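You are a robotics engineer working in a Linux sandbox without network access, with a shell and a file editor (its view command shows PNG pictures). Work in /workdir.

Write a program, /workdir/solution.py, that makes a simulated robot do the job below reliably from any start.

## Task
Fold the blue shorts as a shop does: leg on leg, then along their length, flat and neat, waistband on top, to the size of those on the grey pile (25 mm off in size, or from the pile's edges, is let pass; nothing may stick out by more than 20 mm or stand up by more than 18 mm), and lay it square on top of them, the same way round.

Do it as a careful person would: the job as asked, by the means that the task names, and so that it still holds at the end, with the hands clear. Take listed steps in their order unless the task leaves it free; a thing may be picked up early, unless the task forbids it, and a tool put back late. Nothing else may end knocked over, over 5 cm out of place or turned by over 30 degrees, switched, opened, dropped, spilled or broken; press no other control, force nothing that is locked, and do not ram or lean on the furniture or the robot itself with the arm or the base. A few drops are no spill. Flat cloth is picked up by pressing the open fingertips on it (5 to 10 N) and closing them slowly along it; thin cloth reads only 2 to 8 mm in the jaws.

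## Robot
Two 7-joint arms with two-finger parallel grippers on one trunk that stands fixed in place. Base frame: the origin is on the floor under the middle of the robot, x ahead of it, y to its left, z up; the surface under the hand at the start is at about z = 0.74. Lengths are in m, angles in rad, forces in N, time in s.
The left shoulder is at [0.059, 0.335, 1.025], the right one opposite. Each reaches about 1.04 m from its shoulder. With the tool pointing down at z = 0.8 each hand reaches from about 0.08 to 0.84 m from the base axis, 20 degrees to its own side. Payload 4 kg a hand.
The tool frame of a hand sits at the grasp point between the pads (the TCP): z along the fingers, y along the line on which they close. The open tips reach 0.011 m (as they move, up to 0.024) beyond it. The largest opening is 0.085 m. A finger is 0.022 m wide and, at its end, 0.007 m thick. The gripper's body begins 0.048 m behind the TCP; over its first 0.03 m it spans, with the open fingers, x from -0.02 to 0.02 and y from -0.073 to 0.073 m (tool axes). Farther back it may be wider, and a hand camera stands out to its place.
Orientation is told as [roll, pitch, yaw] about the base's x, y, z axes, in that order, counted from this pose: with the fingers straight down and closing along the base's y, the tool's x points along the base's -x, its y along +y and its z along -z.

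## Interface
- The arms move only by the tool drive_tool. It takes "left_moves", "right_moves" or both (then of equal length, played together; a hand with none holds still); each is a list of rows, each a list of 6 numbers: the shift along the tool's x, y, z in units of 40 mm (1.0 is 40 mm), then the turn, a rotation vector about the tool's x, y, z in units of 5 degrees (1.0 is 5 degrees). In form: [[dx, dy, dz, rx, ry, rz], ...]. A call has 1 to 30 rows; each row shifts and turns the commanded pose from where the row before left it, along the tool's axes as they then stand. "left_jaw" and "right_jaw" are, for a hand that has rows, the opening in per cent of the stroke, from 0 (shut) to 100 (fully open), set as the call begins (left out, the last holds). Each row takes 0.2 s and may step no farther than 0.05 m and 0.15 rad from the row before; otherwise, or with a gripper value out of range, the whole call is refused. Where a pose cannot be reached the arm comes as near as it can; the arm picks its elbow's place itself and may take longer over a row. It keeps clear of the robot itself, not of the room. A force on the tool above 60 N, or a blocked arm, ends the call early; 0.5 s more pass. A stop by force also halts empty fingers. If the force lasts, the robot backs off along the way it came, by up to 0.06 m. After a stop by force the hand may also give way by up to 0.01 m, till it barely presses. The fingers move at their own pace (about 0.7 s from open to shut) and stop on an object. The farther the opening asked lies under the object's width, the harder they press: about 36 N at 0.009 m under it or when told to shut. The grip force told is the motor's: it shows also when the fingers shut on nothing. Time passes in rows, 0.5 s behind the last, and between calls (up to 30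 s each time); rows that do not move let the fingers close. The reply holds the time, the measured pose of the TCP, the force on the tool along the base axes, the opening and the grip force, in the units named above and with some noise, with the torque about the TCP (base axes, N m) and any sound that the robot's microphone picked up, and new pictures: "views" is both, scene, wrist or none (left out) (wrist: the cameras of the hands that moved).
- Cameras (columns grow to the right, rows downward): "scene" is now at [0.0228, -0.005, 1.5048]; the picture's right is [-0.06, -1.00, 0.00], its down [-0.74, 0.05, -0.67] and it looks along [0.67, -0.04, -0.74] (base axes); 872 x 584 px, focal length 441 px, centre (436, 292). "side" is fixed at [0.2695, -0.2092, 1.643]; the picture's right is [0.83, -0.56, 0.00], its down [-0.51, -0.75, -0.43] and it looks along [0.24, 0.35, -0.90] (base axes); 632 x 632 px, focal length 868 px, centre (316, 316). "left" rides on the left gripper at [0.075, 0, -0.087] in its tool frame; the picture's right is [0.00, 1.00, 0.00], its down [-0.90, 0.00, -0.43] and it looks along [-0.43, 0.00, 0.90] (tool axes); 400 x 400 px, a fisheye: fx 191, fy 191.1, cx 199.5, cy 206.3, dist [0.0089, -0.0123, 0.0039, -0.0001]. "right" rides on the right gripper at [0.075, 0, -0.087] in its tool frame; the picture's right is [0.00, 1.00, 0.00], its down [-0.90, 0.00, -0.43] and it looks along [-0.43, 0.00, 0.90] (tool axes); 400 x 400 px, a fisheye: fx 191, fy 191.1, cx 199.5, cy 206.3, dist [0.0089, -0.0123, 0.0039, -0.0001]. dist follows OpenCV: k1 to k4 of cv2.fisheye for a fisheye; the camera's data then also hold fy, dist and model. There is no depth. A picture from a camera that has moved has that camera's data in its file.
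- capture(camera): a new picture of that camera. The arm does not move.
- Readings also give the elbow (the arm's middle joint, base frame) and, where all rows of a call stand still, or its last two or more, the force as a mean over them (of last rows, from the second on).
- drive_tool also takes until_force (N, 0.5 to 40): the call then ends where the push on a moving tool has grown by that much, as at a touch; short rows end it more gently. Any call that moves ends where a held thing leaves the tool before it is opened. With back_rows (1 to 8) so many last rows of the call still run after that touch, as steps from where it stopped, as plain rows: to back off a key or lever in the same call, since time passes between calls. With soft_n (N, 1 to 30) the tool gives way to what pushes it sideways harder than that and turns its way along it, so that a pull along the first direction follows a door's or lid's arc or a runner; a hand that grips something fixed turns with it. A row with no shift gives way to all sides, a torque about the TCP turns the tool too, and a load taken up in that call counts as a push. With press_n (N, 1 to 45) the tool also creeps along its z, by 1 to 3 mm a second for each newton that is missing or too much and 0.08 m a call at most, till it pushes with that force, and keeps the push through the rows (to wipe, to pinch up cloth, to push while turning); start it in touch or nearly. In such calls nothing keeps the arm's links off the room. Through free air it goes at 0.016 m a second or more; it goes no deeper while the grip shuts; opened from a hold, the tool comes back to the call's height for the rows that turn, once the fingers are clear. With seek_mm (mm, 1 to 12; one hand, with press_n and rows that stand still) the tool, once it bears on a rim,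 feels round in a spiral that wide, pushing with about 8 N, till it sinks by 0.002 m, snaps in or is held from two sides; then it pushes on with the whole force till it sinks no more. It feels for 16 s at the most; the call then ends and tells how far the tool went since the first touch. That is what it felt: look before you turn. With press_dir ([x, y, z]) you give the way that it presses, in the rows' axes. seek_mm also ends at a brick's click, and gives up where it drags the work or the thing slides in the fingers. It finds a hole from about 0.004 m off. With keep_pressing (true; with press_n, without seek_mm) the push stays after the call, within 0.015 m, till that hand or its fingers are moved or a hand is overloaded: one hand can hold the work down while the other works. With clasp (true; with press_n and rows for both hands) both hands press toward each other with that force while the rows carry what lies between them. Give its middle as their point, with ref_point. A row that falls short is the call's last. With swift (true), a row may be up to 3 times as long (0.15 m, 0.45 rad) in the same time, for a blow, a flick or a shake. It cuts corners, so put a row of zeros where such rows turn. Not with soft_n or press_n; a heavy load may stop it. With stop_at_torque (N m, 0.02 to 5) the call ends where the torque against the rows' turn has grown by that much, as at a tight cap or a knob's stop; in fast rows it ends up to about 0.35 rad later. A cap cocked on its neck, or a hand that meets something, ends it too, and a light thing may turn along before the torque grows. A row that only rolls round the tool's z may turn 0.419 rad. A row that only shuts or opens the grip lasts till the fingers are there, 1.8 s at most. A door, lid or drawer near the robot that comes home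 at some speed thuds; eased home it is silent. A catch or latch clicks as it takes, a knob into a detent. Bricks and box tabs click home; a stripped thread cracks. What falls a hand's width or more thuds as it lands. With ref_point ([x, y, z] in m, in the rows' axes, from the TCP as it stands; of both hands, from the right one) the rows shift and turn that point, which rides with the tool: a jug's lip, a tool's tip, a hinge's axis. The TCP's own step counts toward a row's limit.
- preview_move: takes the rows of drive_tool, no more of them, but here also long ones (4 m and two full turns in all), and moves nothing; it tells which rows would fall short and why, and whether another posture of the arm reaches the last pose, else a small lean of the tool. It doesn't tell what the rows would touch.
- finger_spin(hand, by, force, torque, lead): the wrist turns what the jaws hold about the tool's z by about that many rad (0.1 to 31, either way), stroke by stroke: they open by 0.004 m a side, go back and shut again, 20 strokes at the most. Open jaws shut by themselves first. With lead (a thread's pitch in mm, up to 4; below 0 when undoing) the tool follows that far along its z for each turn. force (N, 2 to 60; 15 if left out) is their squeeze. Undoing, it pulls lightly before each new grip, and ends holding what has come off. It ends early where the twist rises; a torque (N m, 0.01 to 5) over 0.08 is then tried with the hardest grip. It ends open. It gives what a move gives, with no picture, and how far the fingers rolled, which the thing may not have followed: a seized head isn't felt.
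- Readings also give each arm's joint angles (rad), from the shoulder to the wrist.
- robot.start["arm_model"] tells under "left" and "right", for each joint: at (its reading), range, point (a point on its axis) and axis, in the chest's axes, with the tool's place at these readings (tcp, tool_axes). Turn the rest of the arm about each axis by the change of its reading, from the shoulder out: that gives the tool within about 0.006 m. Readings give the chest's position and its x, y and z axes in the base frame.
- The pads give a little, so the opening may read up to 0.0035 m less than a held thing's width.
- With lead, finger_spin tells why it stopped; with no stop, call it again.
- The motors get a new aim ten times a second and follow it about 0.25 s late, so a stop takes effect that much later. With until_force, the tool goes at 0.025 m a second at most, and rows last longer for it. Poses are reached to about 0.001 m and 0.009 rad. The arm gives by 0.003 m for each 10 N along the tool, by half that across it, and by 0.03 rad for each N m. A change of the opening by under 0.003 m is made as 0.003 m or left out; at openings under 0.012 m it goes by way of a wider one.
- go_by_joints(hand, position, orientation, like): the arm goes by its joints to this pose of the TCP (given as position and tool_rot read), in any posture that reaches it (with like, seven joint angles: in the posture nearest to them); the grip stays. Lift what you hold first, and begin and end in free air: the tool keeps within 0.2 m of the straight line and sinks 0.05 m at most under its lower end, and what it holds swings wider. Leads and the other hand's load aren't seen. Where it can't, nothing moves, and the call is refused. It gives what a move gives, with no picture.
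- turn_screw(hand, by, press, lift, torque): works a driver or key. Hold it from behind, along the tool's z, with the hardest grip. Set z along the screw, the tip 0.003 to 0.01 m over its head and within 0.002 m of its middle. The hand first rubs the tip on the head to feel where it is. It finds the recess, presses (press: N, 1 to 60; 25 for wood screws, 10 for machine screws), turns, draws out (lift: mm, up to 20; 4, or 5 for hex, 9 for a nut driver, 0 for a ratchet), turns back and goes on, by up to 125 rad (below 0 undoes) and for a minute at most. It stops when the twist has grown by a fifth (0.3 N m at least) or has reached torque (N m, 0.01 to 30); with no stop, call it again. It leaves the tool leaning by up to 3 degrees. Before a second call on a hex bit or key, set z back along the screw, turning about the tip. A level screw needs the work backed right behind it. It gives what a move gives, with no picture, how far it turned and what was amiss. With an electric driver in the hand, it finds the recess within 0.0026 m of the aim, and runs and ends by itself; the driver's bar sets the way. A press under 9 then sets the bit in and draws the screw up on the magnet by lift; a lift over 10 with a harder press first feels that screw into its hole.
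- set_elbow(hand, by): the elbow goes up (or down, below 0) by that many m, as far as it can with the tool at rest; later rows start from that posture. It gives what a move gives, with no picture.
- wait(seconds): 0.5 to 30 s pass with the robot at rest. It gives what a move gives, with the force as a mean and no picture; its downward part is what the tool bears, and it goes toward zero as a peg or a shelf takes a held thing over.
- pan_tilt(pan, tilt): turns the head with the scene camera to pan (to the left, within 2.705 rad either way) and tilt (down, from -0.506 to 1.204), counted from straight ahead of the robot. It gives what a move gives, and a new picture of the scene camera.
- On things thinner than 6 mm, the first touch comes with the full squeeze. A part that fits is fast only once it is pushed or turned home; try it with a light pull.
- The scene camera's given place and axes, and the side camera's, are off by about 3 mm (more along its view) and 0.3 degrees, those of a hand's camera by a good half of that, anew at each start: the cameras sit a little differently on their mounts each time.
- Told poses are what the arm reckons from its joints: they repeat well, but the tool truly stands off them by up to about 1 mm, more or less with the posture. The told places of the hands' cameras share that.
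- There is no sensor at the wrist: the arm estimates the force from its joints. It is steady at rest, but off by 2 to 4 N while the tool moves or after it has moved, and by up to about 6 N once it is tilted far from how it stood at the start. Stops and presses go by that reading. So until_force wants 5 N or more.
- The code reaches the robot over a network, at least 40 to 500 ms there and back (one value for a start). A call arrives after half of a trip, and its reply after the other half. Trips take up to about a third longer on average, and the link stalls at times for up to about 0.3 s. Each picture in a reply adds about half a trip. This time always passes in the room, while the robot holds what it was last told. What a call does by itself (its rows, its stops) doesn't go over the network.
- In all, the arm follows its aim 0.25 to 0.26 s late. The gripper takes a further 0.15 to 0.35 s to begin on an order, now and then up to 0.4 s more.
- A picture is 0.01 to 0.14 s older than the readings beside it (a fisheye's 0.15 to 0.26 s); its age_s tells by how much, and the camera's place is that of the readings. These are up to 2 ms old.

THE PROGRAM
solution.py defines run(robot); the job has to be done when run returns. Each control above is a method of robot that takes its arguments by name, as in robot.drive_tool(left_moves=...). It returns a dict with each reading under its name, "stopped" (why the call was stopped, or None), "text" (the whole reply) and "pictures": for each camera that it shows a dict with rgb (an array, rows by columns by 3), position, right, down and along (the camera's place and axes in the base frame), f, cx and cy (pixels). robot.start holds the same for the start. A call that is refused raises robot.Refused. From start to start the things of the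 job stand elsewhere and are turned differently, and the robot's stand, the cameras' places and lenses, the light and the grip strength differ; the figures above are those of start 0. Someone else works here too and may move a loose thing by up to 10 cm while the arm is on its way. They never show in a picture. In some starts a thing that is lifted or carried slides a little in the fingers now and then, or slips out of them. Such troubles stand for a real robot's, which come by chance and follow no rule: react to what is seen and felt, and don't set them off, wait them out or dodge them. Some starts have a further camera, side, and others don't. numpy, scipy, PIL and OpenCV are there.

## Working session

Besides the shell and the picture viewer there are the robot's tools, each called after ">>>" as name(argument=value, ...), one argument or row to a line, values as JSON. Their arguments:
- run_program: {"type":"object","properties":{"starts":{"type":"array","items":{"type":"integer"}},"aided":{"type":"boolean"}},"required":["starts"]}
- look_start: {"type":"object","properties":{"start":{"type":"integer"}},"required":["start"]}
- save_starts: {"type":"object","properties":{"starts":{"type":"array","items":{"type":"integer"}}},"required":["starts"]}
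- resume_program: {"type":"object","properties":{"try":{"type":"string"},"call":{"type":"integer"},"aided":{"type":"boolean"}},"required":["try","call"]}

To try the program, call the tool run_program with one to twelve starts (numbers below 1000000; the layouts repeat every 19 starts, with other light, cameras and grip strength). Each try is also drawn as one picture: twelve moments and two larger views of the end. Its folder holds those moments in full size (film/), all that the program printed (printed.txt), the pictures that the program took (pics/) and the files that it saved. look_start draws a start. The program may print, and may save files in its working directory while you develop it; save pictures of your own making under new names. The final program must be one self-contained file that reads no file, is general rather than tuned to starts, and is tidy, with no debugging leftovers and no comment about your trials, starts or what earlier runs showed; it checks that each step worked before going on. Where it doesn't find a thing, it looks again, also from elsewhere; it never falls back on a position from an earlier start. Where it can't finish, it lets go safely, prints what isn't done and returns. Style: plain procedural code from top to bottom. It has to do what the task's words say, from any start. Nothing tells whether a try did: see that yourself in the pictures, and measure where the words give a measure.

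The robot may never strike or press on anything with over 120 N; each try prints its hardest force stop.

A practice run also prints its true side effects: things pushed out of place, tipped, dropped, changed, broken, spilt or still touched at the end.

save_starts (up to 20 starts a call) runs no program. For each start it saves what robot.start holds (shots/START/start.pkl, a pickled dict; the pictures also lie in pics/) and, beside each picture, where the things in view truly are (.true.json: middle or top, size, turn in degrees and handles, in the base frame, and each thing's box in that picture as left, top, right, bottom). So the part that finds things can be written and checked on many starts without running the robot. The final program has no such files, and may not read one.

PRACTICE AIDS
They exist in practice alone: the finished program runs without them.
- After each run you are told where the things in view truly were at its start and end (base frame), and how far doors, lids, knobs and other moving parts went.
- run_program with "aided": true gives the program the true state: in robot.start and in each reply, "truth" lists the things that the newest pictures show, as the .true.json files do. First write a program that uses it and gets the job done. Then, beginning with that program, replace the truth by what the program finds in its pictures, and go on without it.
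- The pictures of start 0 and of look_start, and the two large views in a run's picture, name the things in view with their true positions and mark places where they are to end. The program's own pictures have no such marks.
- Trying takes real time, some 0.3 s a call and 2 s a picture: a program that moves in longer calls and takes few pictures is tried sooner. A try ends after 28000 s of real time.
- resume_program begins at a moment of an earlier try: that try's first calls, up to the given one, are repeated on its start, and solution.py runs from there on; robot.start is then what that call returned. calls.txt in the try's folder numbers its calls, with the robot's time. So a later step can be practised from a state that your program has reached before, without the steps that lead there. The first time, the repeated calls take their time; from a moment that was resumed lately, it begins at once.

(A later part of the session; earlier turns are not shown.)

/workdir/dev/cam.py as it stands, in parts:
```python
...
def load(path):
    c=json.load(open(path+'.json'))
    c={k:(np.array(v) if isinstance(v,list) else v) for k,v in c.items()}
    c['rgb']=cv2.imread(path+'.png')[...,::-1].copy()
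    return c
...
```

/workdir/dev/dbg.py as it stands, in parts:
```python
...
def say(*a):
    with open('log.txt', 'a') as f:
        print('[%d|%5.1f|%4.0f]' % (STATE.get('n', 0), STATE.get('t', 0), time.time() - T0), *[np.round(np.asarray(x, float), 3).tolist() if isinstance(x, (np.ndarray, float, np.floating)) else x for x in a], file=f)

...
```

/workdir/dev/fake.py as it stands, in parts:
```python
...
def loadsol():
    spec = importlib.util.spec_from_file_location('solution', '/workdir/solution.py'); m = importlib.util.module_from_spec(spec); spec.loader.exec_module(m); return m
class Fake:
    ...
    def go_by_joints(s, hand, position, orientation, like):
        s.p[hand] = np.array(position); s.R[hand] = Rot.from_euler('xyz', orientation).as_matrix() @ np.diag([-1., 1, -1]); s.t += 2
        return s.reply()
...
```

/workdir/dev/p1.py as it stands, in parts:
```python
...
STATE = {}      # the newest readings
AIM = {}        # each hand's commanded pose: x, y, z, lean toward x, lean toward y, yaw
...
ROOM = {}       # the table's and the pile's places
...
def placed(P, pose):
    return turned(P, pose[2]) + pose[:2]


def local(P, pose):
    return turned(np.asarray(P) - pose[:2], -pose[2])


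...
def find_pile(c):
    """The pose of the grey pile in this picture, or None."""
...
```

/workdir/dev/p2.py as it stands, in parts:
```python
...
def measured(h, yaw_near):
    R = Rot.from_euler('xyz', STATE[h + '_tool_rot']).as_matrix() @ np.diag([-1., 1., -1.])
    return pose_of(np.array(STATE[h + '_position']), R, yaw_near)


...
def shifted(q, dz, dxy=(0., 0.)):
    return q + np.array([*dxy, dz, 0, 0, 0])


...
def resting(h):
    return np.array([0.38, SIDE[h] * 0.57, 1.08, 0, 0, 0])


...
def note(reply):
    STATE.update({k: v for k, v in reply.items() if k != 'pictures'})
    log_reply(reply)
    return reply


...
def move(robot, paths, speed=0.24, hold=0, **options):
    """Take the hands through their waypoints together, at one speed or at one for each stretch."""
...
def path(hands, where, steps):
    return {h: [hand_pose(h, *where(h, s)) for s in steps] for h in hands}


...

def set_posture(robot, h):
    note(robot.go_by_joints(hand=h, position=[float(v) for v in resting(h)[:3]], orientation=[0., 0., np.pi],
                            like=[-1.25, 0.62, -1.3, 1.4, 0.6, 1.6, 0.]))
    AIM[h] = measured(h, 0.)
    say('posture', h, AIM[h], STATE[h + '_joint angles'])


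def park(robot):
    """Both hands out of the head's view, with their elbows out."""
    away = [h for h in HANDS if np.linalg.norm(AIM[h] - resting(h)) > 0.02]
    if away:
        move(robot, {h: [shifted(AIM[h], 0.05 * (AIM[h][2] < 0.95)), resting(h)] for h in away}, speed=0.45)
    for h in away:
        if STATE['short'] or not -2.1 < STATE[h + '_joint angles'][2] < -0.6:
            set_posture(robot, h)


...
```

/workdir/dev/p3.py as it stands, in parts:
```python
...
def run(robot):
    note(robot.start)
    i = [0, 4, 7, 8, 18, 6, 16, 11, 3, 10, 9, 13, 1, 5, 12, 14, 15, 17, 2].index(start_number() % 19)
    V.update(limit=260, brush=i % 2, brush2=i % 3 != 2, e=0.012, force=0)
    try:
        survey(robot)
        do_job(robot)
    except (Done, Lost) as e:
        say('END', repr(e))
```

```bash
cd /workdir; for s in 9 13 17 14 10 3 11 12 16 1 15 8; do echo "== $s"; grep -h "SHORT\|LOST\|!\|NO \|GOAL\|pile\|posture\|END" runs/017_start$s/log.txt | cut -c1-230 | tail -n +3; done
```

```text
== 9
[4| 20.2|  25] pile [0.581, -0.177, 0.195] 0.274 [0.588, -0.185, 0.192]
[4| 20.2|  25] pile [0.58, -0.178, 0.191] 0.256 [0.588, -0.185, 0.192]
[4| 20.2|  25] SETUP {'limit': 260, 'brush': 0, 'brush2': True, 'e': 0.012, 'force': 0} {'turn': np.float64(0.008726646259971648), 'near': np.float64(0.3165433943964733), 'left': np.float64(0.7806972817685658), 'pile': array([ 0.5
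[35| 91.8| 141] posture right [0.38, -0.57, 1.08, 0.002, 0.001, 0.004] [-1.461, 0.468, -1.272, 1.482, 0.445, 1.517, 0.201]
[59|141.4| 204] pile [0.597, -0.18, 0.186] 0.323 [0.588, -0.185, 0.192]
[66|153.3| 217] GOAL 0 0.19
[73|187.4| 248] posture left [0.38, 0.57, 1.08, -0.003, 0.003, 0.002] [-1.454, 0.468, -1.265, 1.48, 0.449, 1.52, 0.195]
== 13
[4| 19.0|  22] pile [0.635, -0.088, 0.097] 0.199 [0.643, -0.095, 0.105]
[4| 19.0|  22] pile [0.638, -0.09, 0.098] 0.216 [0.643, -0.095, 0.105]
[4| 19.0|  22] SETUP {'limit': 260, 'brush': 1, 'brush2': False, 'e': 0.012, 'force': 0} {'turn': np.float64(0.0), 'near': np.float64(0.31997352608203), 'left': np.float64(0.9005618740747173), 'pile': array([ 0.63789836, -0.089644
[35| 89.6| 133] posture right [0.38, -0.57, 1.08, -0.005, 0.003, -0.002] [-1.454, 0.471, -1.265, 1.477, 0.445, 1.525, 0.195]
[59|137.0| 202] pile [0.652, -0.093, 0.091] 0.275 [0.643, -0.095, 0.105]
[66|149.0| 217] GOAL 0 0.19
== 17
[4| 18.6|  17] pile [0.473, -0.106, -0.418] 0.208 [0.475, -0.107, -0.384]
[4| 18.6|  17] pile [0.473, -0.109, -0.429] 0.125 [0.475, -0.107, -0.384]
[4| 18.6|  17] SETUP {'limit': 260, 'brush': 1, 'brush2': False, 'e': 0.012, 'force': 0} {'turn': np.float64(0.0), 'near': np.float64(0.22042584279552935), 'left': np.float64(0.8921052724232008), 'pile': array([ 0.47331713, -0.108
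[35| 83.2| 124] posture right [0.38, -0.57, 1.08, -0.005, -0.0, 0.002] [-1.454, 0.471, -1.269, 1.477, 0.45, 1.524, 0.195]
[58|128.1| 191] posture left [0.38, 0.57, 1.08, -0.004, 0.004, -0.006] [-1.456, 0.466, -1.265, 1.482, 0.447, 1.518, 0.202]
[60|130.6| 197] pile [0.482, -0.105, -0.396] 0.303 [0.475, -0.107, -0.384]
[67|141.1| 208] GOAL 0 0.19
== 14
[4| 18.3|  21] pile [0.685, -0.459, 0.418] 0.165 [0.689, -0.47, 0.419]
[4| 18.3|  21] pile [0.685, -0.461, 0.429] 0.195 [0.689, -0.47, 0.419]
[4| 18.3|  21] SETUP {'limit': 260, 'brush': 1, 'brush2': True, 'e': 0.012, 'force': 0} {'turn': np.float64(0.0), 'near': np.float64(0.4177831294597376), 'left': np.float64(0.4899245667686024), 'pile': array([ 0.68479945, -0.46060
[58|138.6| 210] pile [0.697, -0.466, 0.413] 0.275 [0.689, -0.47, 0.419]
[65|151.1| 224] GOAL 0 0.19
== 10
[4| 19.4|  24] pile [0.713, -0.59, -0.114] 0.193 None
[4| 19.4|  25] pile [0.689, -0.59, -0.11] 0.145 None
[4| 19.4|  25] SETUP {'limit': 260, 'brush': 1, 'brush2': True, 'e': 0.012, 'force': 0} {'turn': np.float64(-0.008726646259971648), 'near': np.float64(0.4733611019547076), 'left': np.float64(0.45226479194988456), 'pile': array([ 0
[58|129.0| 186] pile [0.717, -0.6, -0.111] 0.335 [0.711, -0.601, -0.105]
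[65|141.8| 201] GOAL 0.17 0.17
[85|200.3| 254] posture right [0.38, -0.57, 1.08, -0.002, -0.001, 0.004] [-1.457, 0.468, -1.269, 1.48, 0.447, 1.518, 0.201]
== 3
[4| 19.8|  17] pile [0.584, -0.73, -0.296] 0.131 [0.586, -0.747, -0.262]
[4| 19.8|  17] pile [0.586, -0.735, -0.286] 0.086 [0.586, -0.747, -0.262]
[4| 19.8|  17] SETUP {'limit': 260, 'brush': 0, 'brush2': False, 'e': 0.012, 'force': 0} {'turn': np.float64(0.0), 'near': np.float64(0.2700213790289675), 'left': np.float64(0.349642105263156), 'pile': array([ 0.58630734, -0.73523
[58|144.2| 212] pile [0.598, -0.749, -0.254] 0.27 [0.586, -0.747, -0.262]
[65|158.0| 229] GOAL 0.23 0.17
== 11
[4| 17.4|  17] pile [0.648, -0.597, -0.15] 0.19 [0.648, -0.611, -0.14]
[4| 17.4|  17] pile [0.65, -0.604, -0.144] 0.168 [0.648, -0.611, -0.14]
[4| 17.4|  17] SETUP {'limit': 260, 'brush': 1, 'brush2': True, 'e': 0.012, 'force': 0} {'turn': np.float64(0.0), 'near': np.float64(0.3767160686427473), 'left': np.float64(0.4468098457271602), 'pile': array([ 0.65000138, -0.60448
[58|127.2| 192] pile [0.658, -0.611, -0.148] 0.308 [0.648, -0.611, -0.14]
[65|139.3| 207] GOAL 0.14 0.17
[84|186.1| 260] LOST inspect Refused('it found no way there; nothing moved')
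[87|190.0| 265] LOST inspect Refused('it found no way there; nothing moved')
[90|192.8| 270] LOST inspect Refused('it found no way there; nothing moved')
[93|195.7| 275] LOST spread Refused('it found no way there; nothing moved')
[97|211.9| 289] posture right [0.38, -0.57, 1.08, 0.005, 0.0, 0.004] [-1.461, 0.461, -1.26, 1.482, 0.436, 1.51, 0.213]
[103|219.7| 298] LOST the shorts lie too far to the right
[114|238.2| 319] LOST the shorts lie too far to the right
[125|258.7| 340] LOST the shorts lie too far to the right
[129|266.1| 348] END Done()
== 12
[4| 19.8|  28] pile [0.627, -0.618, -0.29] 0.148 [0.638, -0.619, -0.297]
[4| 19.8|  28] pile [0.63, -0.619, -0.289] 0.149 [0.638, -0.619, -0.297]
[4| 19.8|  28] SETUP {'limit': 260, 'brush': 0, 'brush2': False, 'e': 0.012, 'force': 0} {'turn': np.float64(-0.008726646259971648), 'near': np.float64(0.3773875614358607), 'left': np.float64(0.40048726248052235), 'pile': array([ 
[58|123.6| 185] pile [0.641, -0.616, -0.324] 0.287 [0.638, -0.619, -0.297]
[65|135.2| 197] GOAL 0.17 0.17
== 16
[4| 19.2|  25] pile [0.628, -0.528, -0.189] 0.142 [0.646, -0.542, -0.192]
[4| 19.2|  25] pile [0.627, -0.529, -0.19] 0.139 [0.646, -0.542, -0.192]
[4| 19.2|  25] SETUP {'limit': 260, 'brush': 0, 'brush2': True, 'e': 0.012, 'force': 0} {'turn': np.float64(0.0), 'near': np.float64(0.31883811542222795), 'left': np.float64(0.44364248451255106), 'pile': array([ 0.62746138, -0.529
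[57|135.4| 199] posture left [0.38, 0.57, 1.08, -0.004, 0.004, 0.004] [-1.45, 0.463, -1.257, 1.48, 0.443, 1.517, 0.199]
[59|138.1| 206] pile [0.659, -0.542, -0.204] 0.295 [0.646, -0.542, -0.192]
[66|149.2| 217] GOAL 0.1 0.17
== 1
[4| 18.1|  18] pile [0.599, -0.534, 0.333] 0.266 [0.601, -0.548, 0.332]
[4| 18.1|  19] pile [0.604, -0.538, 0.341] 0.306 [0.601, -0.548, 0.332]
[4| 18.1|  19] SETUP {'limit': 260, 'brush': 0, 'brush2': True, 'e': 0.012, 'force': 0} {'turn': np.float64(0.0), 'near': np.float64(0.2713458344036345), 'left': np.float64(0.5476521962496774), 'pile': array([ 0.60384421, -0.53823
[57|142.2| 204] posture left [0.38, 0.57, 1.08, -0.005, -0.002, -0.004] [-1.45, 0.468, -1.26, 1.475, 0.443, 1.524, 0.202]
[59|145.8| 211] pile [0.606, -0.544, 0.324] 0.315 [0.601, -0.548, 0.332]
[66|158.4| 226] GOAL 0 0.19
== 15
[4| 16.9|  22] pile [0.645, -0.485, 0.42] 0.252 [0.646, -0.5, 0.419]
[4| 16.9|  23] pile [0.649, -0.49, 0.426] 0.266 [0.646, -0.5, 0.419]
[4| 16.9|  23] SETUP {'limit': 260, 'brush': 0, 'brush2': True, 'e': 0.012, 'force': 0} {'turn': np.float64(0.0), 'near': np.float64(0.3230570736007108), 'left': np.float64(0.5951681357426165), 'pile': array([ 0.6494443 , -0.49024
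[58|119.5| 187] pile [0.653, -0.498, 0.415] 0.273 [0.646, -0.5, 0.419]
[65|129.8| 201] GOAL 0 0.19
== 8
[4| 19.9|  26] pile [0.553, -0.401, -0.199] 0.213 [0.564, -0.405, -0.175]
[4| 19.9|  26] pile [0.553, -0.401, -0.199] 0.205 [0.564, -0.405, -0.175]
[4| 19.9|  26] SETUP {'limit': 260, 'brush': 1, 'brush2': True, 'e': 0.012, 'force': 0} {'turn': np.float64(-0.008726646259971648), 'near': np.float64(0.31373154002258274), 'left': np.float64(0.6889457116992886), 'pile': array([ 0
[58|148.3| 201] pile [0.571, -0.406, -0.186] 0.289 [0.564, -0.405, -0.175]
[65|161.7| 216] GOAL 0 0.19
[72|202.5| 251] posture left [0.381, 0.57, 1.08, 0.004, -0.004, -0.002] [-1.461, 0.469, -1.274, 1.48, 0.445, 1.518, 0.199]
```

```bash
cd /workdir; sed -n '/GOAL/,/posture right/p' runs/017_start11/log.txt | grep -v "PIC\|TRUTH" | cut -c1-260; grep -n "" runs/017_start11/calls.txt | sed -n '80,100p' | cut -c1-200
```

```text
[65|139.3| 207] GOAL 0.14 0.17
[66|142.9| 211]   drive 10   ('l', [0.813, 0.074, 1.07, 0.436, -0.624, -1.73], [1.0, 2.2, 0.0], 0.0, [-0.2, -1.4, 1.3]) ('r', [0.809, -0.164, 1.07, 0.496, 0.156, 1.608], [-1.7, 1.0, 2.7], 0.0, [-0.1, -1.3, 1.0])
[67|147.3| 216]   drive 18   ('l', [0.754, -0.388, 1.057, 0.995, -1.034, -2.272], [1.6, 2.7, 2.1], 0.0, [0.6, -0.8, -0.3]) ('r', [0.73, -0.625, 1.07, 0.465, 0.088, 1.457], [-1.5, 1.1, 2.6], 0.0, [-0.8, -1.4, 1.6])
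[68|153.2| 224]   drive 16   ('l', [0.493, -0.35, 0.862, 0.669, -0.786, -2.015], [1.4, 2.1, 0.9], 0.0, [1.5, 0.8, -0.0]) ('r', [0.455, -0.584, 0.862, 0.908, 0.039, 1.496], [-0.9, 1.3, 1.9], 0.0, [-1.9, -1.4, 0.6])
[69|154.4| 225]   drive 1 right_j=35  ('r', [0.455, -0.584, 0.862, 0.908, 0.039, 1.496], [-1.7, 1.6, 2.2], 0.03, [-1.9, -1.4, 0.6])
[70|156.5| 228]   drive 5   ('r', [0.375, -0.579, 0.884, 0.835, 0.092, 1.496], [-1.3, 1.9, -0.9], 0.03, [-1.9, -0.9, 0.9])
[71|161.3| 234]   drive 11 views=wrist swift=True  ('r', [0.538, -0.51, 1.07, -0.0, 0.0, -0.35], [0.1, 0.3, 1.6], 0.03, [0.1, 0.9, -2.8])
[71|161.3| 234] notch [0.658, -0.569] [0.732, -0.691] [0.083, -0.066]
[72|163.4| 237]   drive 6 views=wrist right_j=71 swift=True  ('r', [0.64, -0.546, 0.883, 0.094, 0.231, 0.536], [-0.3, 2.2, 1.7], 0.0601, [-0.3, 0.5, -1.8])
[73|164.7| 238]   drive 3   ('r', [0.64, -0.546, 0.862, 0.094, 0.231, 0.536], [-0.3, 1.8, 1.3], 0.0601, [-0.3, 0.5, -1.8])
[74|165.7| 239]   drive 2   ('r', [0.64, -0.546, 0.862, 0.094, 0.231, 0.536], [-0.3, 1.6, 1.4], 0.0601, [-0.3, 0.5, -1.8])
[75|166.9| 241]   drive 3 right_j=53  ('r', [0.637, -0.543, 0.862, 0.072, 0.267, 0.532], [0.0, 0.7, 0.1], 0.0449, [-0.3, 0.5, -1.8])
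[76|168.1| 242]   drive 3 right_j=35  ('r', [0.635, -0.541, 0.862, 0.033, 0.333, 0.524], [-2.2, 1.9, 1.2], 0.03, [-0.3, 0.5, -1.8])
[77|169.4| 244]   drive 3 right_j=18  ('r', [0.635, -0.54, 0.862, -0.056, 0.486, 0.506], [-0.7, 2.0, 3.0], 0.0148, [-0.4, 0.4, -2.0])
[78|171.2| 245]   drive 3 right_j=0  ('r', [0.635, -0.54, 0.862, -0.056, 0.486, 0.506], [-0.2, 0.8, 2.7], 0.0, [-0.4, 0.4, -1.9])
[79|175.4| 249]   drive 14   ('l', [0.566, -0.469, 0.862, 0.669, -0.786, -2.015], [1.3, 1.6, 1.2], 0.0, [1.1, 0.0, 0.1]) ('r', [0.7, -0.652, 0.862, 0.187, 0.173, 0.545], [-1.2, 2.0, 4.0], 0.0, [-0.4, 0.5, -1.8])
[80|176.8| 251]   drive 1 left_ja=35  ('l', [0.566, -0.469, 0.862, 0.669, -0.786, -2.015], [1.4, 1.5, 1.3], 0.03, [1.1, 0.0, 0.1])
[81|178.4| 252]   drive 5   ('l', [0.494, -0.436, 0.879, 0.669, -0.786, -2.015], [-1.1, 1.8, -0.2], 0.03, [1.4, 0.6, -0.2])
[82|179.7| 253]   drive 1 right_j=41  ('r', [0.7, -0.652, 0.862, 0.187, 0.173, 0.545], [-2.0, 0.8, 2.3], 0.0348, [-0.4, 0.5, -1.8])
[83|181.3| 255]   drive 5   ('r', [0.715, -0.699, 0.899, 0.345, 0.087, 0.545], [-0.2, 2.3, 0.4], 0.0348, [-0.5, 0.5, -1.7])
[84|186.1| 258]   drive 12 swift=True  ('l', [0.38, 0.57, 1.08, 0.0, 0.0, 0.0], [0.7, 0.8, 1.1], 0.03, [-1.1, -0.7, 0.5]) ('r', [0.38, -0.57, 1.08, 0.0, 0.0, 0.0], [0.4, 2.0, 0.5], 0.0348, [-0.0, 0.8, -2.3])
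[84|186.1| 260] LOST inspect Refused('it found no way there; nothing moved')
[85|187.9| 262]   drive 1 left_ja=47 right_j=47  ('l', [0.38, 0.57, 1.08, 0.0, 0.0, 0.0], [1.0, 1.0, 1.8], 0.04, [-1.1, -0.7, 0.5]) ('r', [0.38, -0.57, 1.08, 0.0, 0.0, 0.0], [0.2, 1.8, 0.5], 0.04, [-0.0, 0.8, -2.3])
[86|189.0| 263]   drive 2   ('l', [0.38, 0.57, 1.17, 0.0, 0.0, 0.0], [1.0, -1.6, 0.2], 0.04, [-1.1, -0.6, 0.5]) ('r', [0.38, -0.57, 1.17, 0.0, 0.0, 0.0], [-1.1, 0.3, -0.1], 0.04, [-0.0, 0.9, -2.3])
[87|190.0| 264]   drive 1 swift=True  ('l', [0.38, 0.57, 1.08, 0.0, 0.0, 0.0], [0.0, 1.9, 0.8], 0.04, [-1.1, -0.6, 0.5]) ('r', [0.38, -0.57, 1.08, 0.0, 0.0, 0.0], [1.1, 1.5, 2.1], 0.04, [0.2, 1.1, -2.2])
[87|190.0| 265] LOST inspect Refused('it found no way there; nothing moved')
[88|190.9| 266]   drive 1 left_ja=47 right_j=47  ('l', [0.38, 0.57, 1.08, 0.0, 0.0, 0.0], [0.1, 1.7, 0.9], 0.04, [-1.1, -0.6, 0.5]) ('r', [0.38, -0.57, 1.08, 0.0, 0.0, 0.0], [0.8, 1.2, 2.3], 0.04, [0.2, 1.1, -2.2])
[89|191.9| 268]   drive 2   ('l', [0.38, 0.57, 1.17, 0.0, 0.0, 0.0], [-0.4, 0.5, 2.0], 0.04, [-1.1, -0.7, 0.5]) ('r', [0.38, -0.57, 1.17, 0.0, 0.0, 0.0], [-1.2, 0.2, 0.5], 0.04, [0.1, 1.2, -2.2])
[90|192.8| 268]   drive 1 swift=True  ('l', [0.38, 0.57, 1.08, 0.0, 0.0, 0.0], [-0.4, 2.7, 2.3], 0.04, [-1.1, -0.7, 0.5]) ('r', [0.38, -0.57, 1.08, 0.0, 0.0, 0.0], [0.4, 0.3, 0.1], 0.04, [0.3, 1.4, -2.0])
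[90|192.8| 270] LOST inspect Refused('it found no way there; nothing moved')
[91|193.8| 270]   drive 1 left_ja=47 right_j=47  ('l', [0.38, 0.57, 1.08, 0.0, 0.0, 0.0], [-0.9, 3.0, 0.1], 0.04, [-1.1, -0.7, 0.5]) ('r', [0.38, -0.57, 1.08, 0.0, 0.0, 0.0], [0.7, 0.6, 1.0], 0.04, [0.3, 1.4, -2.0])
[92|194.8| 272]   drive 2   ('l', [0.38, 0.57, 1.17, 0.0, 0.0, 0.0], [0.2, 0.8, -0.2], 0.04, [-1.1, -0.6, 0.5]) ('r', [0.38, -0.57, 1.17, 0.0, 0.0, 0.0], [-0.2, 1.4, 3.2], 0.04, [0.2, 1.4, -2.1])
[93|195.7| 273]   drive 1 swift=True  ('l', [0.38, 0.57, 1.08, 0.0, 0.0, 0.0], [-0.6, 0.5, 1.8], 0.04, [-1.1, -0.6, 0.5]) ('r', [0.38, -0.57, 1.08, 0.0, 0.0, 0.0], [-0.6, 0.2, 2.6], 0.04, [0.3, 1.6, -1.9])
[93|195.7| 275] LOST spread Refused('it found no way there; nothing moved')
[94|196.6| 276]   drive 1 left_ja=47 right_j=47  ('l', [0.38, 0.57, 1.08, 0.0, 0.0, 0.0], [-0.6, 0.6, 1.5], 0.04, [-1.1, -0.6, 0.5]) ('r', [0.38, -0.57, 1.08, 0.0, 0.0, 0.0], [-1.2, -0.3, 1.7], 0.04, [0.3, 1.6, -1.9])
[95|197.6| 277]   drive 2   ('l', [0.38, 0.57, 1.17, 0.0, 0.0, 0.0], [0.6, 1.6, -0.3], 0.04, [-1.1, -0.7, 0.5]) ('r', [0.38, -0.57, 1.17, 0.0, 0.0, 0.0], [0.2, 2.1, 2.0], 0.04, [0.3, 1.6, -2.0])
[96|198.6| 278]   drive 1 swift=True  ('l', [0.38, 0.57, 1.08, 0.0, 0.0, 0.0], [0.7, 0.5, 1.5], 0.04, [-1.1, -0.6, 0.5]) ('r', [0.38, -0.57, 1.08, 0.0, 0.0, 0.0], [-1.0, 0.9, 2.6], 0.04, [0.3, 1.6, -1.9])
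[97|211.9| 289] posture right [0.38, -0.57, 1.08, 0.005, 0.0, 0.004] [-1.461, 0.461, -1.26, 1.482, 0.436, 1.51, 0.213]
80:80 176.8 s drive_tool
81:81 178.4 s drive_tool
82:82 179.7 s drive_tool
83:83 181.3 s drive_tool
84:84 186.1 s drive_tool
85:85 187.9 s drive_tool
86:86 189.0 s drive_tool
87:87 190.0 s drive_tool
88:88 190.9 s drive_tool
89:89 191.9 s drive_tool
90:90 192.8 s drive_tool
91:91 193.8 s drive_tool
92:92 194.8 s drive_tool
93:93 195.7 s drive_tool
94:94 196.6 s drive_tool
95:95 197.6 s drive_tool
96:96 198.6 s drive_tool
97:97 211.9 s go_by_joints
98:98 212.1 s capture
99:99 214.0 s drive_tool
100:100 215.3 s drive_tool
```

```bash
cd /workdir; cat dev/cam.py; ls runs/017_start9/pics | tail -22
```

```text
import numpy as np, cv2, json
def load(path):
    c=json.load(open(path+'.json'))
    c={k:(np.array(v) if isinstance(v,list) else v) for k,v in c.items()}
    c['rgb']=cv2.imread(path+'.png')[...,::-1].copy()
    return c
def project(c,P):
    d=np.asarray(P,float)-c['position']
    x,y,z=d@c['right'],d@c['down'],d@c['along']
    if c.get('model')=='fisheye':
        r=np.hypot(x,y)+1e-12; t=np.arctan2(r,z); k=c['dist']
        s=t*(1+k[0]*t**2+k[1]*t**4+k[2]*t**6+k[3]*t**8)/r
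        return np.stack([c['cx']+c['f']*x*s,c['cy']+c['fy']*y*s],-1)
    z=np.maximum(z,1e-6)
    return np.stack([c['cx']+c['f']*x/z,c['cy']+c['f']*y/z],-1)
def top(c,x0,x1,y0,y1,z,res=0.001):
    X,Y=np.meshgrid(np.arange(x1,x0,-res),np.arange(y1,y0,-res),indexing='ij')
    uv=project(c,np.stack([X,Y,np.full_like(X,z)],-1)).astype(np.float32)
    return cv2.remap(c['rgb'],uv[...,0],uv[...,1],cv2.INTER_CUBIC)
050_right.json
050_right.png
061_scene.json
061_scene.png
062_left.json
062_left.png
062_right.json
062_right.png
075_scene.json
075_scene.png
076_left.json
076_left.png
076_right.json
076_right.png
077_left.json
077_left.png
077_right.json
077_right.png
096_scene.json
096_scene.png
097_right.json
097_right.png
```

```bash
cd /workdir; cat > dev/t_pile4.py <<'E'
import sys, glob, re; sys.path.insert(0,'/workdir/dev')
from fake import *; from cam import load
import ast
m=loadsol(); m.say=lambda *a:None
piles = {0:(.49,-.463,-97),1:(.601,-.548,-71),2:(.115,-.87,-135),3:(.586,-.747,-105),4:(.409,-.483,-91),5:(.597,-.554,-82),6:(.504,-.535,-70),7:(.455,-.498,-98),8:(.564,-.405,-100),9:(.588,-.185,-79),10:(.711,-.601,-96),11:(.648,-.611,-98),12:(.638,-.619,-107),13:(.643,-.095,-84),14:(.689,-.47,-66),15:(.646,-.5,-66),16:(.646,-.542,-101),17:(.475,-.107,-112),18:(.618,-.442,-90)}
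res={}
for s in [9,13,17,14,10,3,11,12,16,1,15,8]:
    d='runs/017_start%d'%s; L=open(d+'/log.txt').read()
    near,left=[float(re.search(k+r"': np.float64\(([-\d.]+)",L).group(1)) for k in ('near','left')]
    m.ROOM.update(turn=0.,near=near,left=left)
    x,y,a=piles[s]; T=np.array([x,y,np.radians(a+90)])
    best=None
    for f in sorted(glob.glob(d+'/pics/*_right.json')):
        c=load(f[:-5]); dd=np.linalg.norm(c['position'][:2]-T[:2])
        if c['position'][2]>1.1 and dd<0.25: best=c;break
    for dz in (-0.01,0.,0.01):
        m.PILE_Z=0.772+0.01+dz
        p=m.find_pile(best); res.setdefault(dz,[]).append([*m.local(p[:2],T),p[2]-T[2]])
    if s in (16,15):
        from cam import top
        im=top(best,x-.22,x+.22,y-.22,y+.22,0.772,0.0007)
        P=m.placed(m.FOLDED,T); px=np.stack([(y+.22-P[:,1])/.0007,(x+.22-P[:,0])/.0007],-1).astype(np.int32)
        im=np.ascontiguousarray(im); cv2.polylines(im,[px],True,(255,0,0),1); res.setdefault('im',[]).append(im[:620,:620])
for k in (-0.01,0.,0.01): print(k,np.round(np.mean(res[k],0),4),np.round(np.std(res[k],0),4))
cv2.imwrite('dev/v.png',np.hstack(res['im'])[...,::-1])
E
python3 dev/t_pile4.py
```

```text
-0.01 [ 0.0081  0.0018 -0.0089] [0.0028 0.0015 0.0075]
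0.0 [ 0.0055  0.0012 -0.0065] [0.0023 0.0016 0.007 ]
0.01 [ 0.0044 -0.0015  0.0079] [0.0024 0.0037 0.0061]
```

View /workdir/dev/v.png

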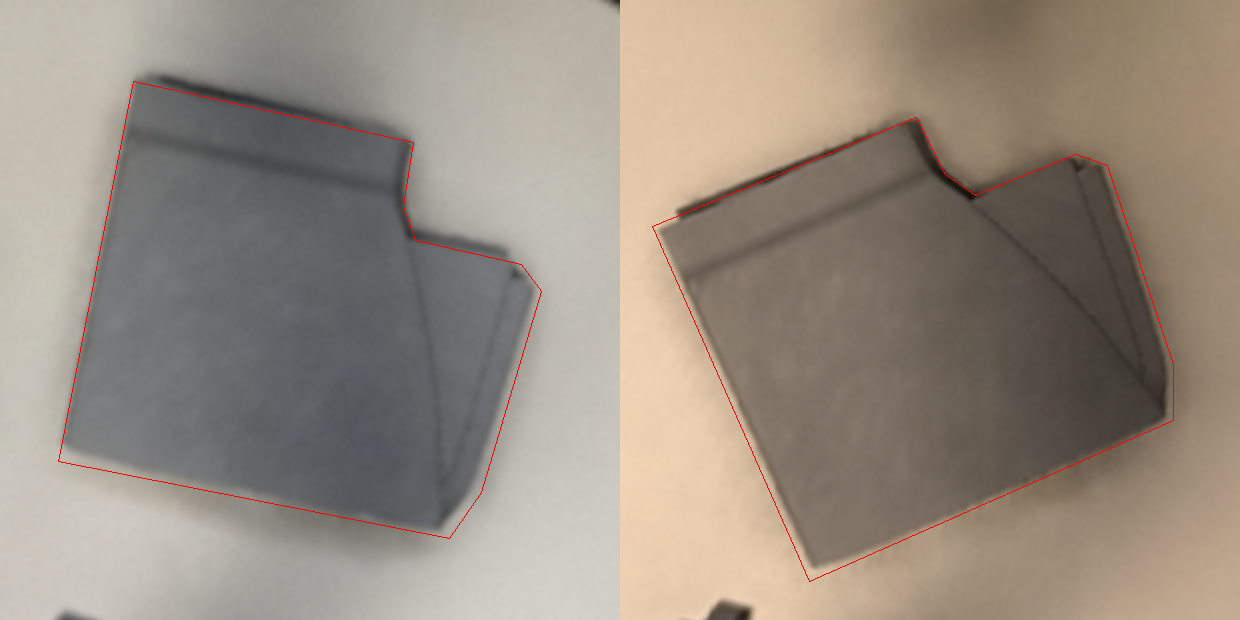

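```bash
cd /workdir; python3 - <<'E'
s=open('dev/p2.py').read()
old=s[s.index("def set_posture("):s.index("def park(")]
new='''def set_posture(robot, h):
    """Bring the arm to rest with its elbow out; from higher up it has more room to swing round."""
    for rise in (0.1, 0.1, -0.2):
        try:
            note(robot.go_by_joints(hand=h, position=[float(v) for v in resting(h)[:3]], orientation=[0., 0., np.pi],
                                    like=[-1.25, 0.62, -1.3, 1.4, 0.6, 1.6, 0.]))
            AIM[h] = measured(h, 0.)
            say('posture', h, AIM[h], STATE[h + '_joint angles'])
            return
        except robot.Refused:
            say('posture refused')
            move(robot, {h: [shifted(AIM[h], rise)]})


'''
s=s.replace(old,new)
open('dev/p2.py','w').write(s)
s=open('dev/p3.py').read()
s=s.replace("limit=260","limit=280")
open('dev/p3.py','w').write(s)
E
cat dev/dbg.py dev/p1.py dev/p2.py dev/p3.py > solution.py; python3 -c "import solution"
```

```text
(no output)
```

>>> run_program(
  starts=[0,4,7,8,18,6,16,11,3,10,9,13],
  aided=true,
)

```text
start 0: the program ran to its end; ended at 293 s after 118 calls; force stops 0; side effects: none; picture: runs/018_start0/film.png
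truly, at the start (base frame, m): blue shorts middle [0.492, -0.053, 0.769], its own corners (two of the hem, then the upper outer ends) [[0.429, 0.019, 0.748], [0.402, -0.095, 0.741], [0.562, -0.084, 0.742], [0.478, 0.045, 0.745]], the middle of its top edge [0.581, 0.02, 0.742], 20% lying open; folded grey shorts middle [0.49, -0.463, 0.764], turned -97.0 degrees; folded grey shorts middle [0.483, -0.467, 0.748], turned -100.0 degrees
truly, at the end (base frame, m): blue shorts middle [0.525, 0.034, 0.749], its own corners (two of the hem, then the upper outer ends) [[0.654, 0.117, 0.741], [0.332, 0.325, 0.742], [0.342, -0.128, 0.745], [0.649, -0.204, 0.758]], the middle of its top edge [0.453, -0.183, 0.741], 69% lying open; folded grey shorts middle [0.49, -0.463, 0.764], turned -97.0 degrees; folded grey shorts middle [0.483, -0.467, 0.748], turned -100.0 degrees

start 4: the program ran to its end; ended at 317 s after 133 calls; force stops 0; side effects: none; picture: runs/018_start4/film.png
truly, at the start (base frame, m): blue shorts middle [0.48, -0.085, 0.769], its own corners (two of the hem, then the upper outer ends) [[0.454, 0.006, 0.748], [0.381, -0.085, 0.741], [0.53, -0.144, 0.742], [0.509, 0.009, 0.745]], the middle of its top edge [0.592, -0.058, 0.742], 20% lying open; folded grey shorts middle [0.409, -0.483, 0.764], turned -91.0 degrees; folded grey shorts middle [0.401, -0.494, 0.748], turned -94.0 degrees
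truly, at the end (base frame, m): blue shorts middle [0.394, -0.452, 0.783], its own corners (two of the hem, then the upper outer ends) [[0.418, -0.628, 0.792], [0.441, -0.609, 0.78], [0.533, -0.474, 0.8], [0.561, -0.483, 0.774]], the middle of its top edge [0.533, -0.317, 0.788], 32% lying open; folded grey shorts middle [0.409, -0.483, 0.764], turned -91.0 degrees; folded grey shorts middle [0.401, -0.494, 0.748], turned -94.0 degrees

start 7: the program ran to its end; ended at 288 s after 119 calls; force stops 0; side effects: none; picture: runs/018_start7/film.png
truly, at the start (base frame, m): blue shorts middle [0.508, -0.066, 0.769], its own corners (two of the hem, then the upper outer ends) [[0.438, -0.002, 0.748], [0.424, -0.119, 0.741], [0.581, -0.089, 0.742], [0.483, 0.029, 0.745]], the middle of its top edge [0.589, 0.017, 0.742], 20% lying open; folded grey shorts middle [0.455, -0.498, 0.764], turned -98.0 degrees; folded grey shorts middle [0.448, -0.501, 0.748], turned -101.0 degrees
truly, at the end (base frame, m): blue shorts middle [0.619, 0.094, 0.745], its own corners (two of the hem, then the upper outer ends) [[0.843, 0.363, 0.742], [0.852, -0.19, 0.746], [0.402, -0.076, 0.757], [0.383, 0.26, 0.749]], the middle of its top edge [0.402, 0.08, 0.752], 90% lying open; folded grey shorts middle [0.455, -0.498, 0.764], turned -98.0 degrees; folded grey shorts middle [0.448, -0.501, 0.748], turned -101.0 degrees

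start 8: the program ran to its end; ended at 314 s after 118 calls; force stops 0; side effects: none; picture: runs/018_start8/film.png
truly, at the start (base frame, m): blue shorts middle [0.532, 0.148, 0.769], its own corners (two of the hem, then the upper outer ends) [[0.48, 0.227, 0.748], [0.437, 0.118, 0.741], [0.597, 0.107, 0.742], [0.531, 0.246, 0.745]], the middle of its top edge [0.63, 0.208, 0.742], 20% lying open
truly, at the end (base frame, m): blue shorts middle [0.501, 0.211, 0.755], its own corners (two of the hem, then the upper outer ends) [[0.546, -0.02, 0.745], [0.452, 0.107, 0.785], [0.622, 0.196, 0.758], [0.394, 0.061, 0.757]], the middle of its top edge [0.451, 0.133, 0.767], 31% lying open

start 18: the program ran to its end; ended at 310 s after 121 calls; force stops 0; side effects: none; picture: runs/018_start18/film.png
truly, at the start (base frame, m): blue shorts middle [0.556, -0.093, 0.769], its own corners (two of the hem, then the upper outer ends) [[0.476, -0.041, 0.748], [0.482, -0.159, 0.741], [0.633, -0.103, 0.742], [0.515, -0.003, 0.745]], the middle of its top edge [0.622, 0.003, 0.742], 20% lying open; folded grey shorts middle [0.618, -0.442, 0.764], turned -90.0 degrees; folded grey shorts middle [0.61, -0.455, 0.748], turned -93.0 degrees
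truly, at the end (base frame, m): blue shorts middle [0.632, 0.088, 0.744], its own corners (two of the hem, then the upper outer ends) [[0.809, -0.174, 0.741], [0.857, 0.371, 0.748], [0.406, 0.272, 0.758], [0.395, -0.066, 0.752]], the middle of its top edge [0.401, 0.098, 0.742], 93% lying open; folded grey shorts middle [0.618, -0.442, 0.764], turned -90.0 degrees; folded grey shorts middle [0.61, -0.455, 0.748], turned -93.0 degrees

start 6: the program ran to its end; ended at 302 s after 129 calls; force stops 0; side effects: none; picture: runs/018_start6/film.png
truly, at the start (base frame, m): blue shorts middle [0.411, -0.197, 0.769], its own corners (two of the hem, then the upper outer ends) [[0.36, -0.117, 0.748], [0.316, -0.226, 0.741], [0.476, -0.239, 0.742], [0.412, -0.098, 0.745]], the middle of its top edge [0.51, -0.139, 0.742], 20% lying open; folded grey shorts middle [0.504, -0.535, 0.764], turned -70.0 degrees; folded grey shorts middle [0.496, -0.536, 0.748], turned -73.0 degrees
truly, at the end (base frame, m): blue shorts middle [0.497, -0.519, 0.781], its own corners (two of the hem, then the upper outer ends) [[0.569, -0.671, 0.774], [0.551, -0.658, 0.794], [0.671, -0.512, 0.76], [0.653, -0.481, 0.786]], the middle of its top edge [0.613, -0.339, 0.782], 32% lying open; folded grey shorts middle [0.504, -0.535, 0.764], turned -70.0 degrees; folded grey shorts middle [0.496, -0.536, 0.748], turned -73.0 degrees

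start 16: the program ran to its end; ended at 280 s after 122 calls; force stops 0; side effects: none; picture: runs/018_start16/film.png
truly, at the start (base frame, m): blue shorts middle [0.608, -0.16, 0.769], its own corners (two of the hem, then the upper outer ends) [[0.578, -0.069, 0.748], [0.509, -0.164, 0.741], [0.661, -0.216, 0.742], [0.633, -0.064, 0.745]], the middle of its top edge [0.719, -0.127, 0.742], 20% lying open; folded grey shorts middle [0.646, -0.542, 0.764], turned -101.0 degrees; folded grey shorts middle [0.641, -0.544, 0.748], turned -104.0 degrees
truly, at the end (base frame, m): blue shorts middle [0.549, 0.09, 0.746], its own corners (two of the hem, then the upper outer ends) [[0.322, -0.195, 0.761], [0.381, 0.403, 0.755], [0.764, 0.273, 0.754], [0.752, -0.098, 0.743]], the middle of its top edge [0.768, 0.082, 0.744], 71% lying open; folded grey shorts middle [0.646, -0.542, 0.764], turned -101.0 degrees

start 11: the program ran to its end; ended at 288 s after 129 calls; force stops 0; side effects: none; picture: runs/018_start11/film.png
truly, at the start (base frame, m): blue shorts middle [0.554, -0.176, 0.769], its own corners (two of the hem, then the upper outer ends) [[0.484, -0.112, 0.748], [0.47, -0.229, 0.741], [0.628, -0.199, 0.742], [0.529, -0.081, 0.745]], the middle of its top edge [0.634, -0.093, 0.742], 20% lying open
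truly, at the end (base frame, m): blue shorts middle [0.632, 0.103, 0.745], its own corners (two of the hem, then the upper outer ends) [[0.867, 0.294, 0.757], [0.856, -0.175, 0.761], [0.408, -0.077, 0.757], [0.412, 0.263, 0.759]], the middle of its top edge [0.4, 0.099, 0.743], 83% lying open

start 3: the program ran to its end; ended at 282 s after 150 calls; force stops 0; side effects: sleep shorts on the floor; picture: runs/018_start3/film.png
truly, at the start (base frame, m): blue shorts middle [0.528, -0.225, 0.769], its own corners (two of the hem, then the upper outer ends) [[0.457, -0.162, 0.748], [0.444, -0.278, 0.741], [0.602, -0.248, 0.742], [0.502, -0.13, 0.745]], the middle of its top edge [0.608, -0.142, 0.742], 20% lying open
truly, at the end (base frame, m): blue shorts middle [0.425, 0.467, 0.028], its own corners (two of the hem, then the upper outer ends) [[0.525, 0.628, 0.01], [0.428, 0.465, 0.056], [0.359, 0.396, 0.084], [0.376, 0.373, 0.003]], the middle of its top edge [0.451, 0.321, 0.006], 23% lying open

start 10: the program ran to its end; ended at 299 s after 131 calls; force stops 0; side effects: none; picture: runs/018_start10/film.png
truly, at the start (base frame, m): blue shorts middle [0.677, -0.214, 0.769], its own corners (two of the hem, then the upper outer ends) [[0.609, -0.148, 0.748], [0.591, -0.264, 0.741], [0.75, -0.239, 0.742], [0.655, -0.118, 0.745]], the middle of its top edge [0.76, -0.134, 0.742], 20% lying open
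truly, at the end (base frame, m): blue shorts middle [0.7, 0.124, 0.746], its own corners (two of the hem, then the upper outer ends) [[0.951, 0.393, 0.749], [0.853, -0.151, 0.752], [0.485, 0.006, 0.764], [0.502, 0.287, 0.758]], the middle of its top edge [0.574, 0.144, 0.748], 84% lying open

start 9: the program ran to its end; ended at 325 s after 131 calls; force stops 0; side effects: none; picture: runs/018_start9/film.png
truly, at the start (base frame, m): blue shorts middle [0.575, 0.184, 0.769], its own corners (two of the hem, then the upper outer ends) [[0.542, 0.274, 0.748], [0.476, 0.177, 0.741], [0.629, 0.13, 0.742], [0.597, 0.281, 0.745]], the middle of its top edge [0.684, 0.22, 0.742], 20% lying open; folded grey shorts middle [0.588, -0.185, 0.764], turned -79.0 degrees; folded grey shorts middle [0.585, -0.191, 0.748], turned -82.0 degrees
truly, at the end (base frame, m): blue shorts middle [0.573, -0.161, 0.783], its own corners (two of the hem, then the upper outer ends) [[0.607, -0.324, 0.784], [0.584, -0.328, 0.807], [0.745, -0.15, 0.749], [0.71, -0.148, 0.802]], the middle of its top edge [0.689, 0.002, 0.798], 31% lying open

start 13: the program ran to its end; ended at 296 s after 121 calls; force stops 0; side effects: none; picture: runs/018_start13/film.png
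truly, at the start (base frame, m): blue shorts middle [0.589, 0.291, 0.769], its own corners (two of the hem, then the upper outer ends) [[0.551, 0.378, 0.748], [0.491, 0.278, 0.741], [0.646, 0.24, 0.742], [0.605, 0.389, 0.745]], the middle of its top edge [0.696, 0.334, 0.742], 20% lying open; folded grey shorts middle [0.643, -0.095, 0.764], turned -84.0 degrees; folded grey shorts middle [0.638, -0.106, 0.748], turned -87.0 degrees
truly, at the end (base frame, m): blue shorts middle [0.571, 0.33, 0.747], its own corners (two of the hem, then the upper outer ends) [[0.781, 0.553, 0.742], [0.767, 0.07, 0.753], [0.423, 0.22, 0.773], [0.412, 0.473, 0.745]], the middle of its top edge [0.476, 0.341, 0.745], 78% lying open; folded grey shorts middle [0.643, -0.095, 0.764], turned -84.0 degrees; folded grey shorts middle [0.638, -0.106, 0.748], turned -87.0 degrees
```

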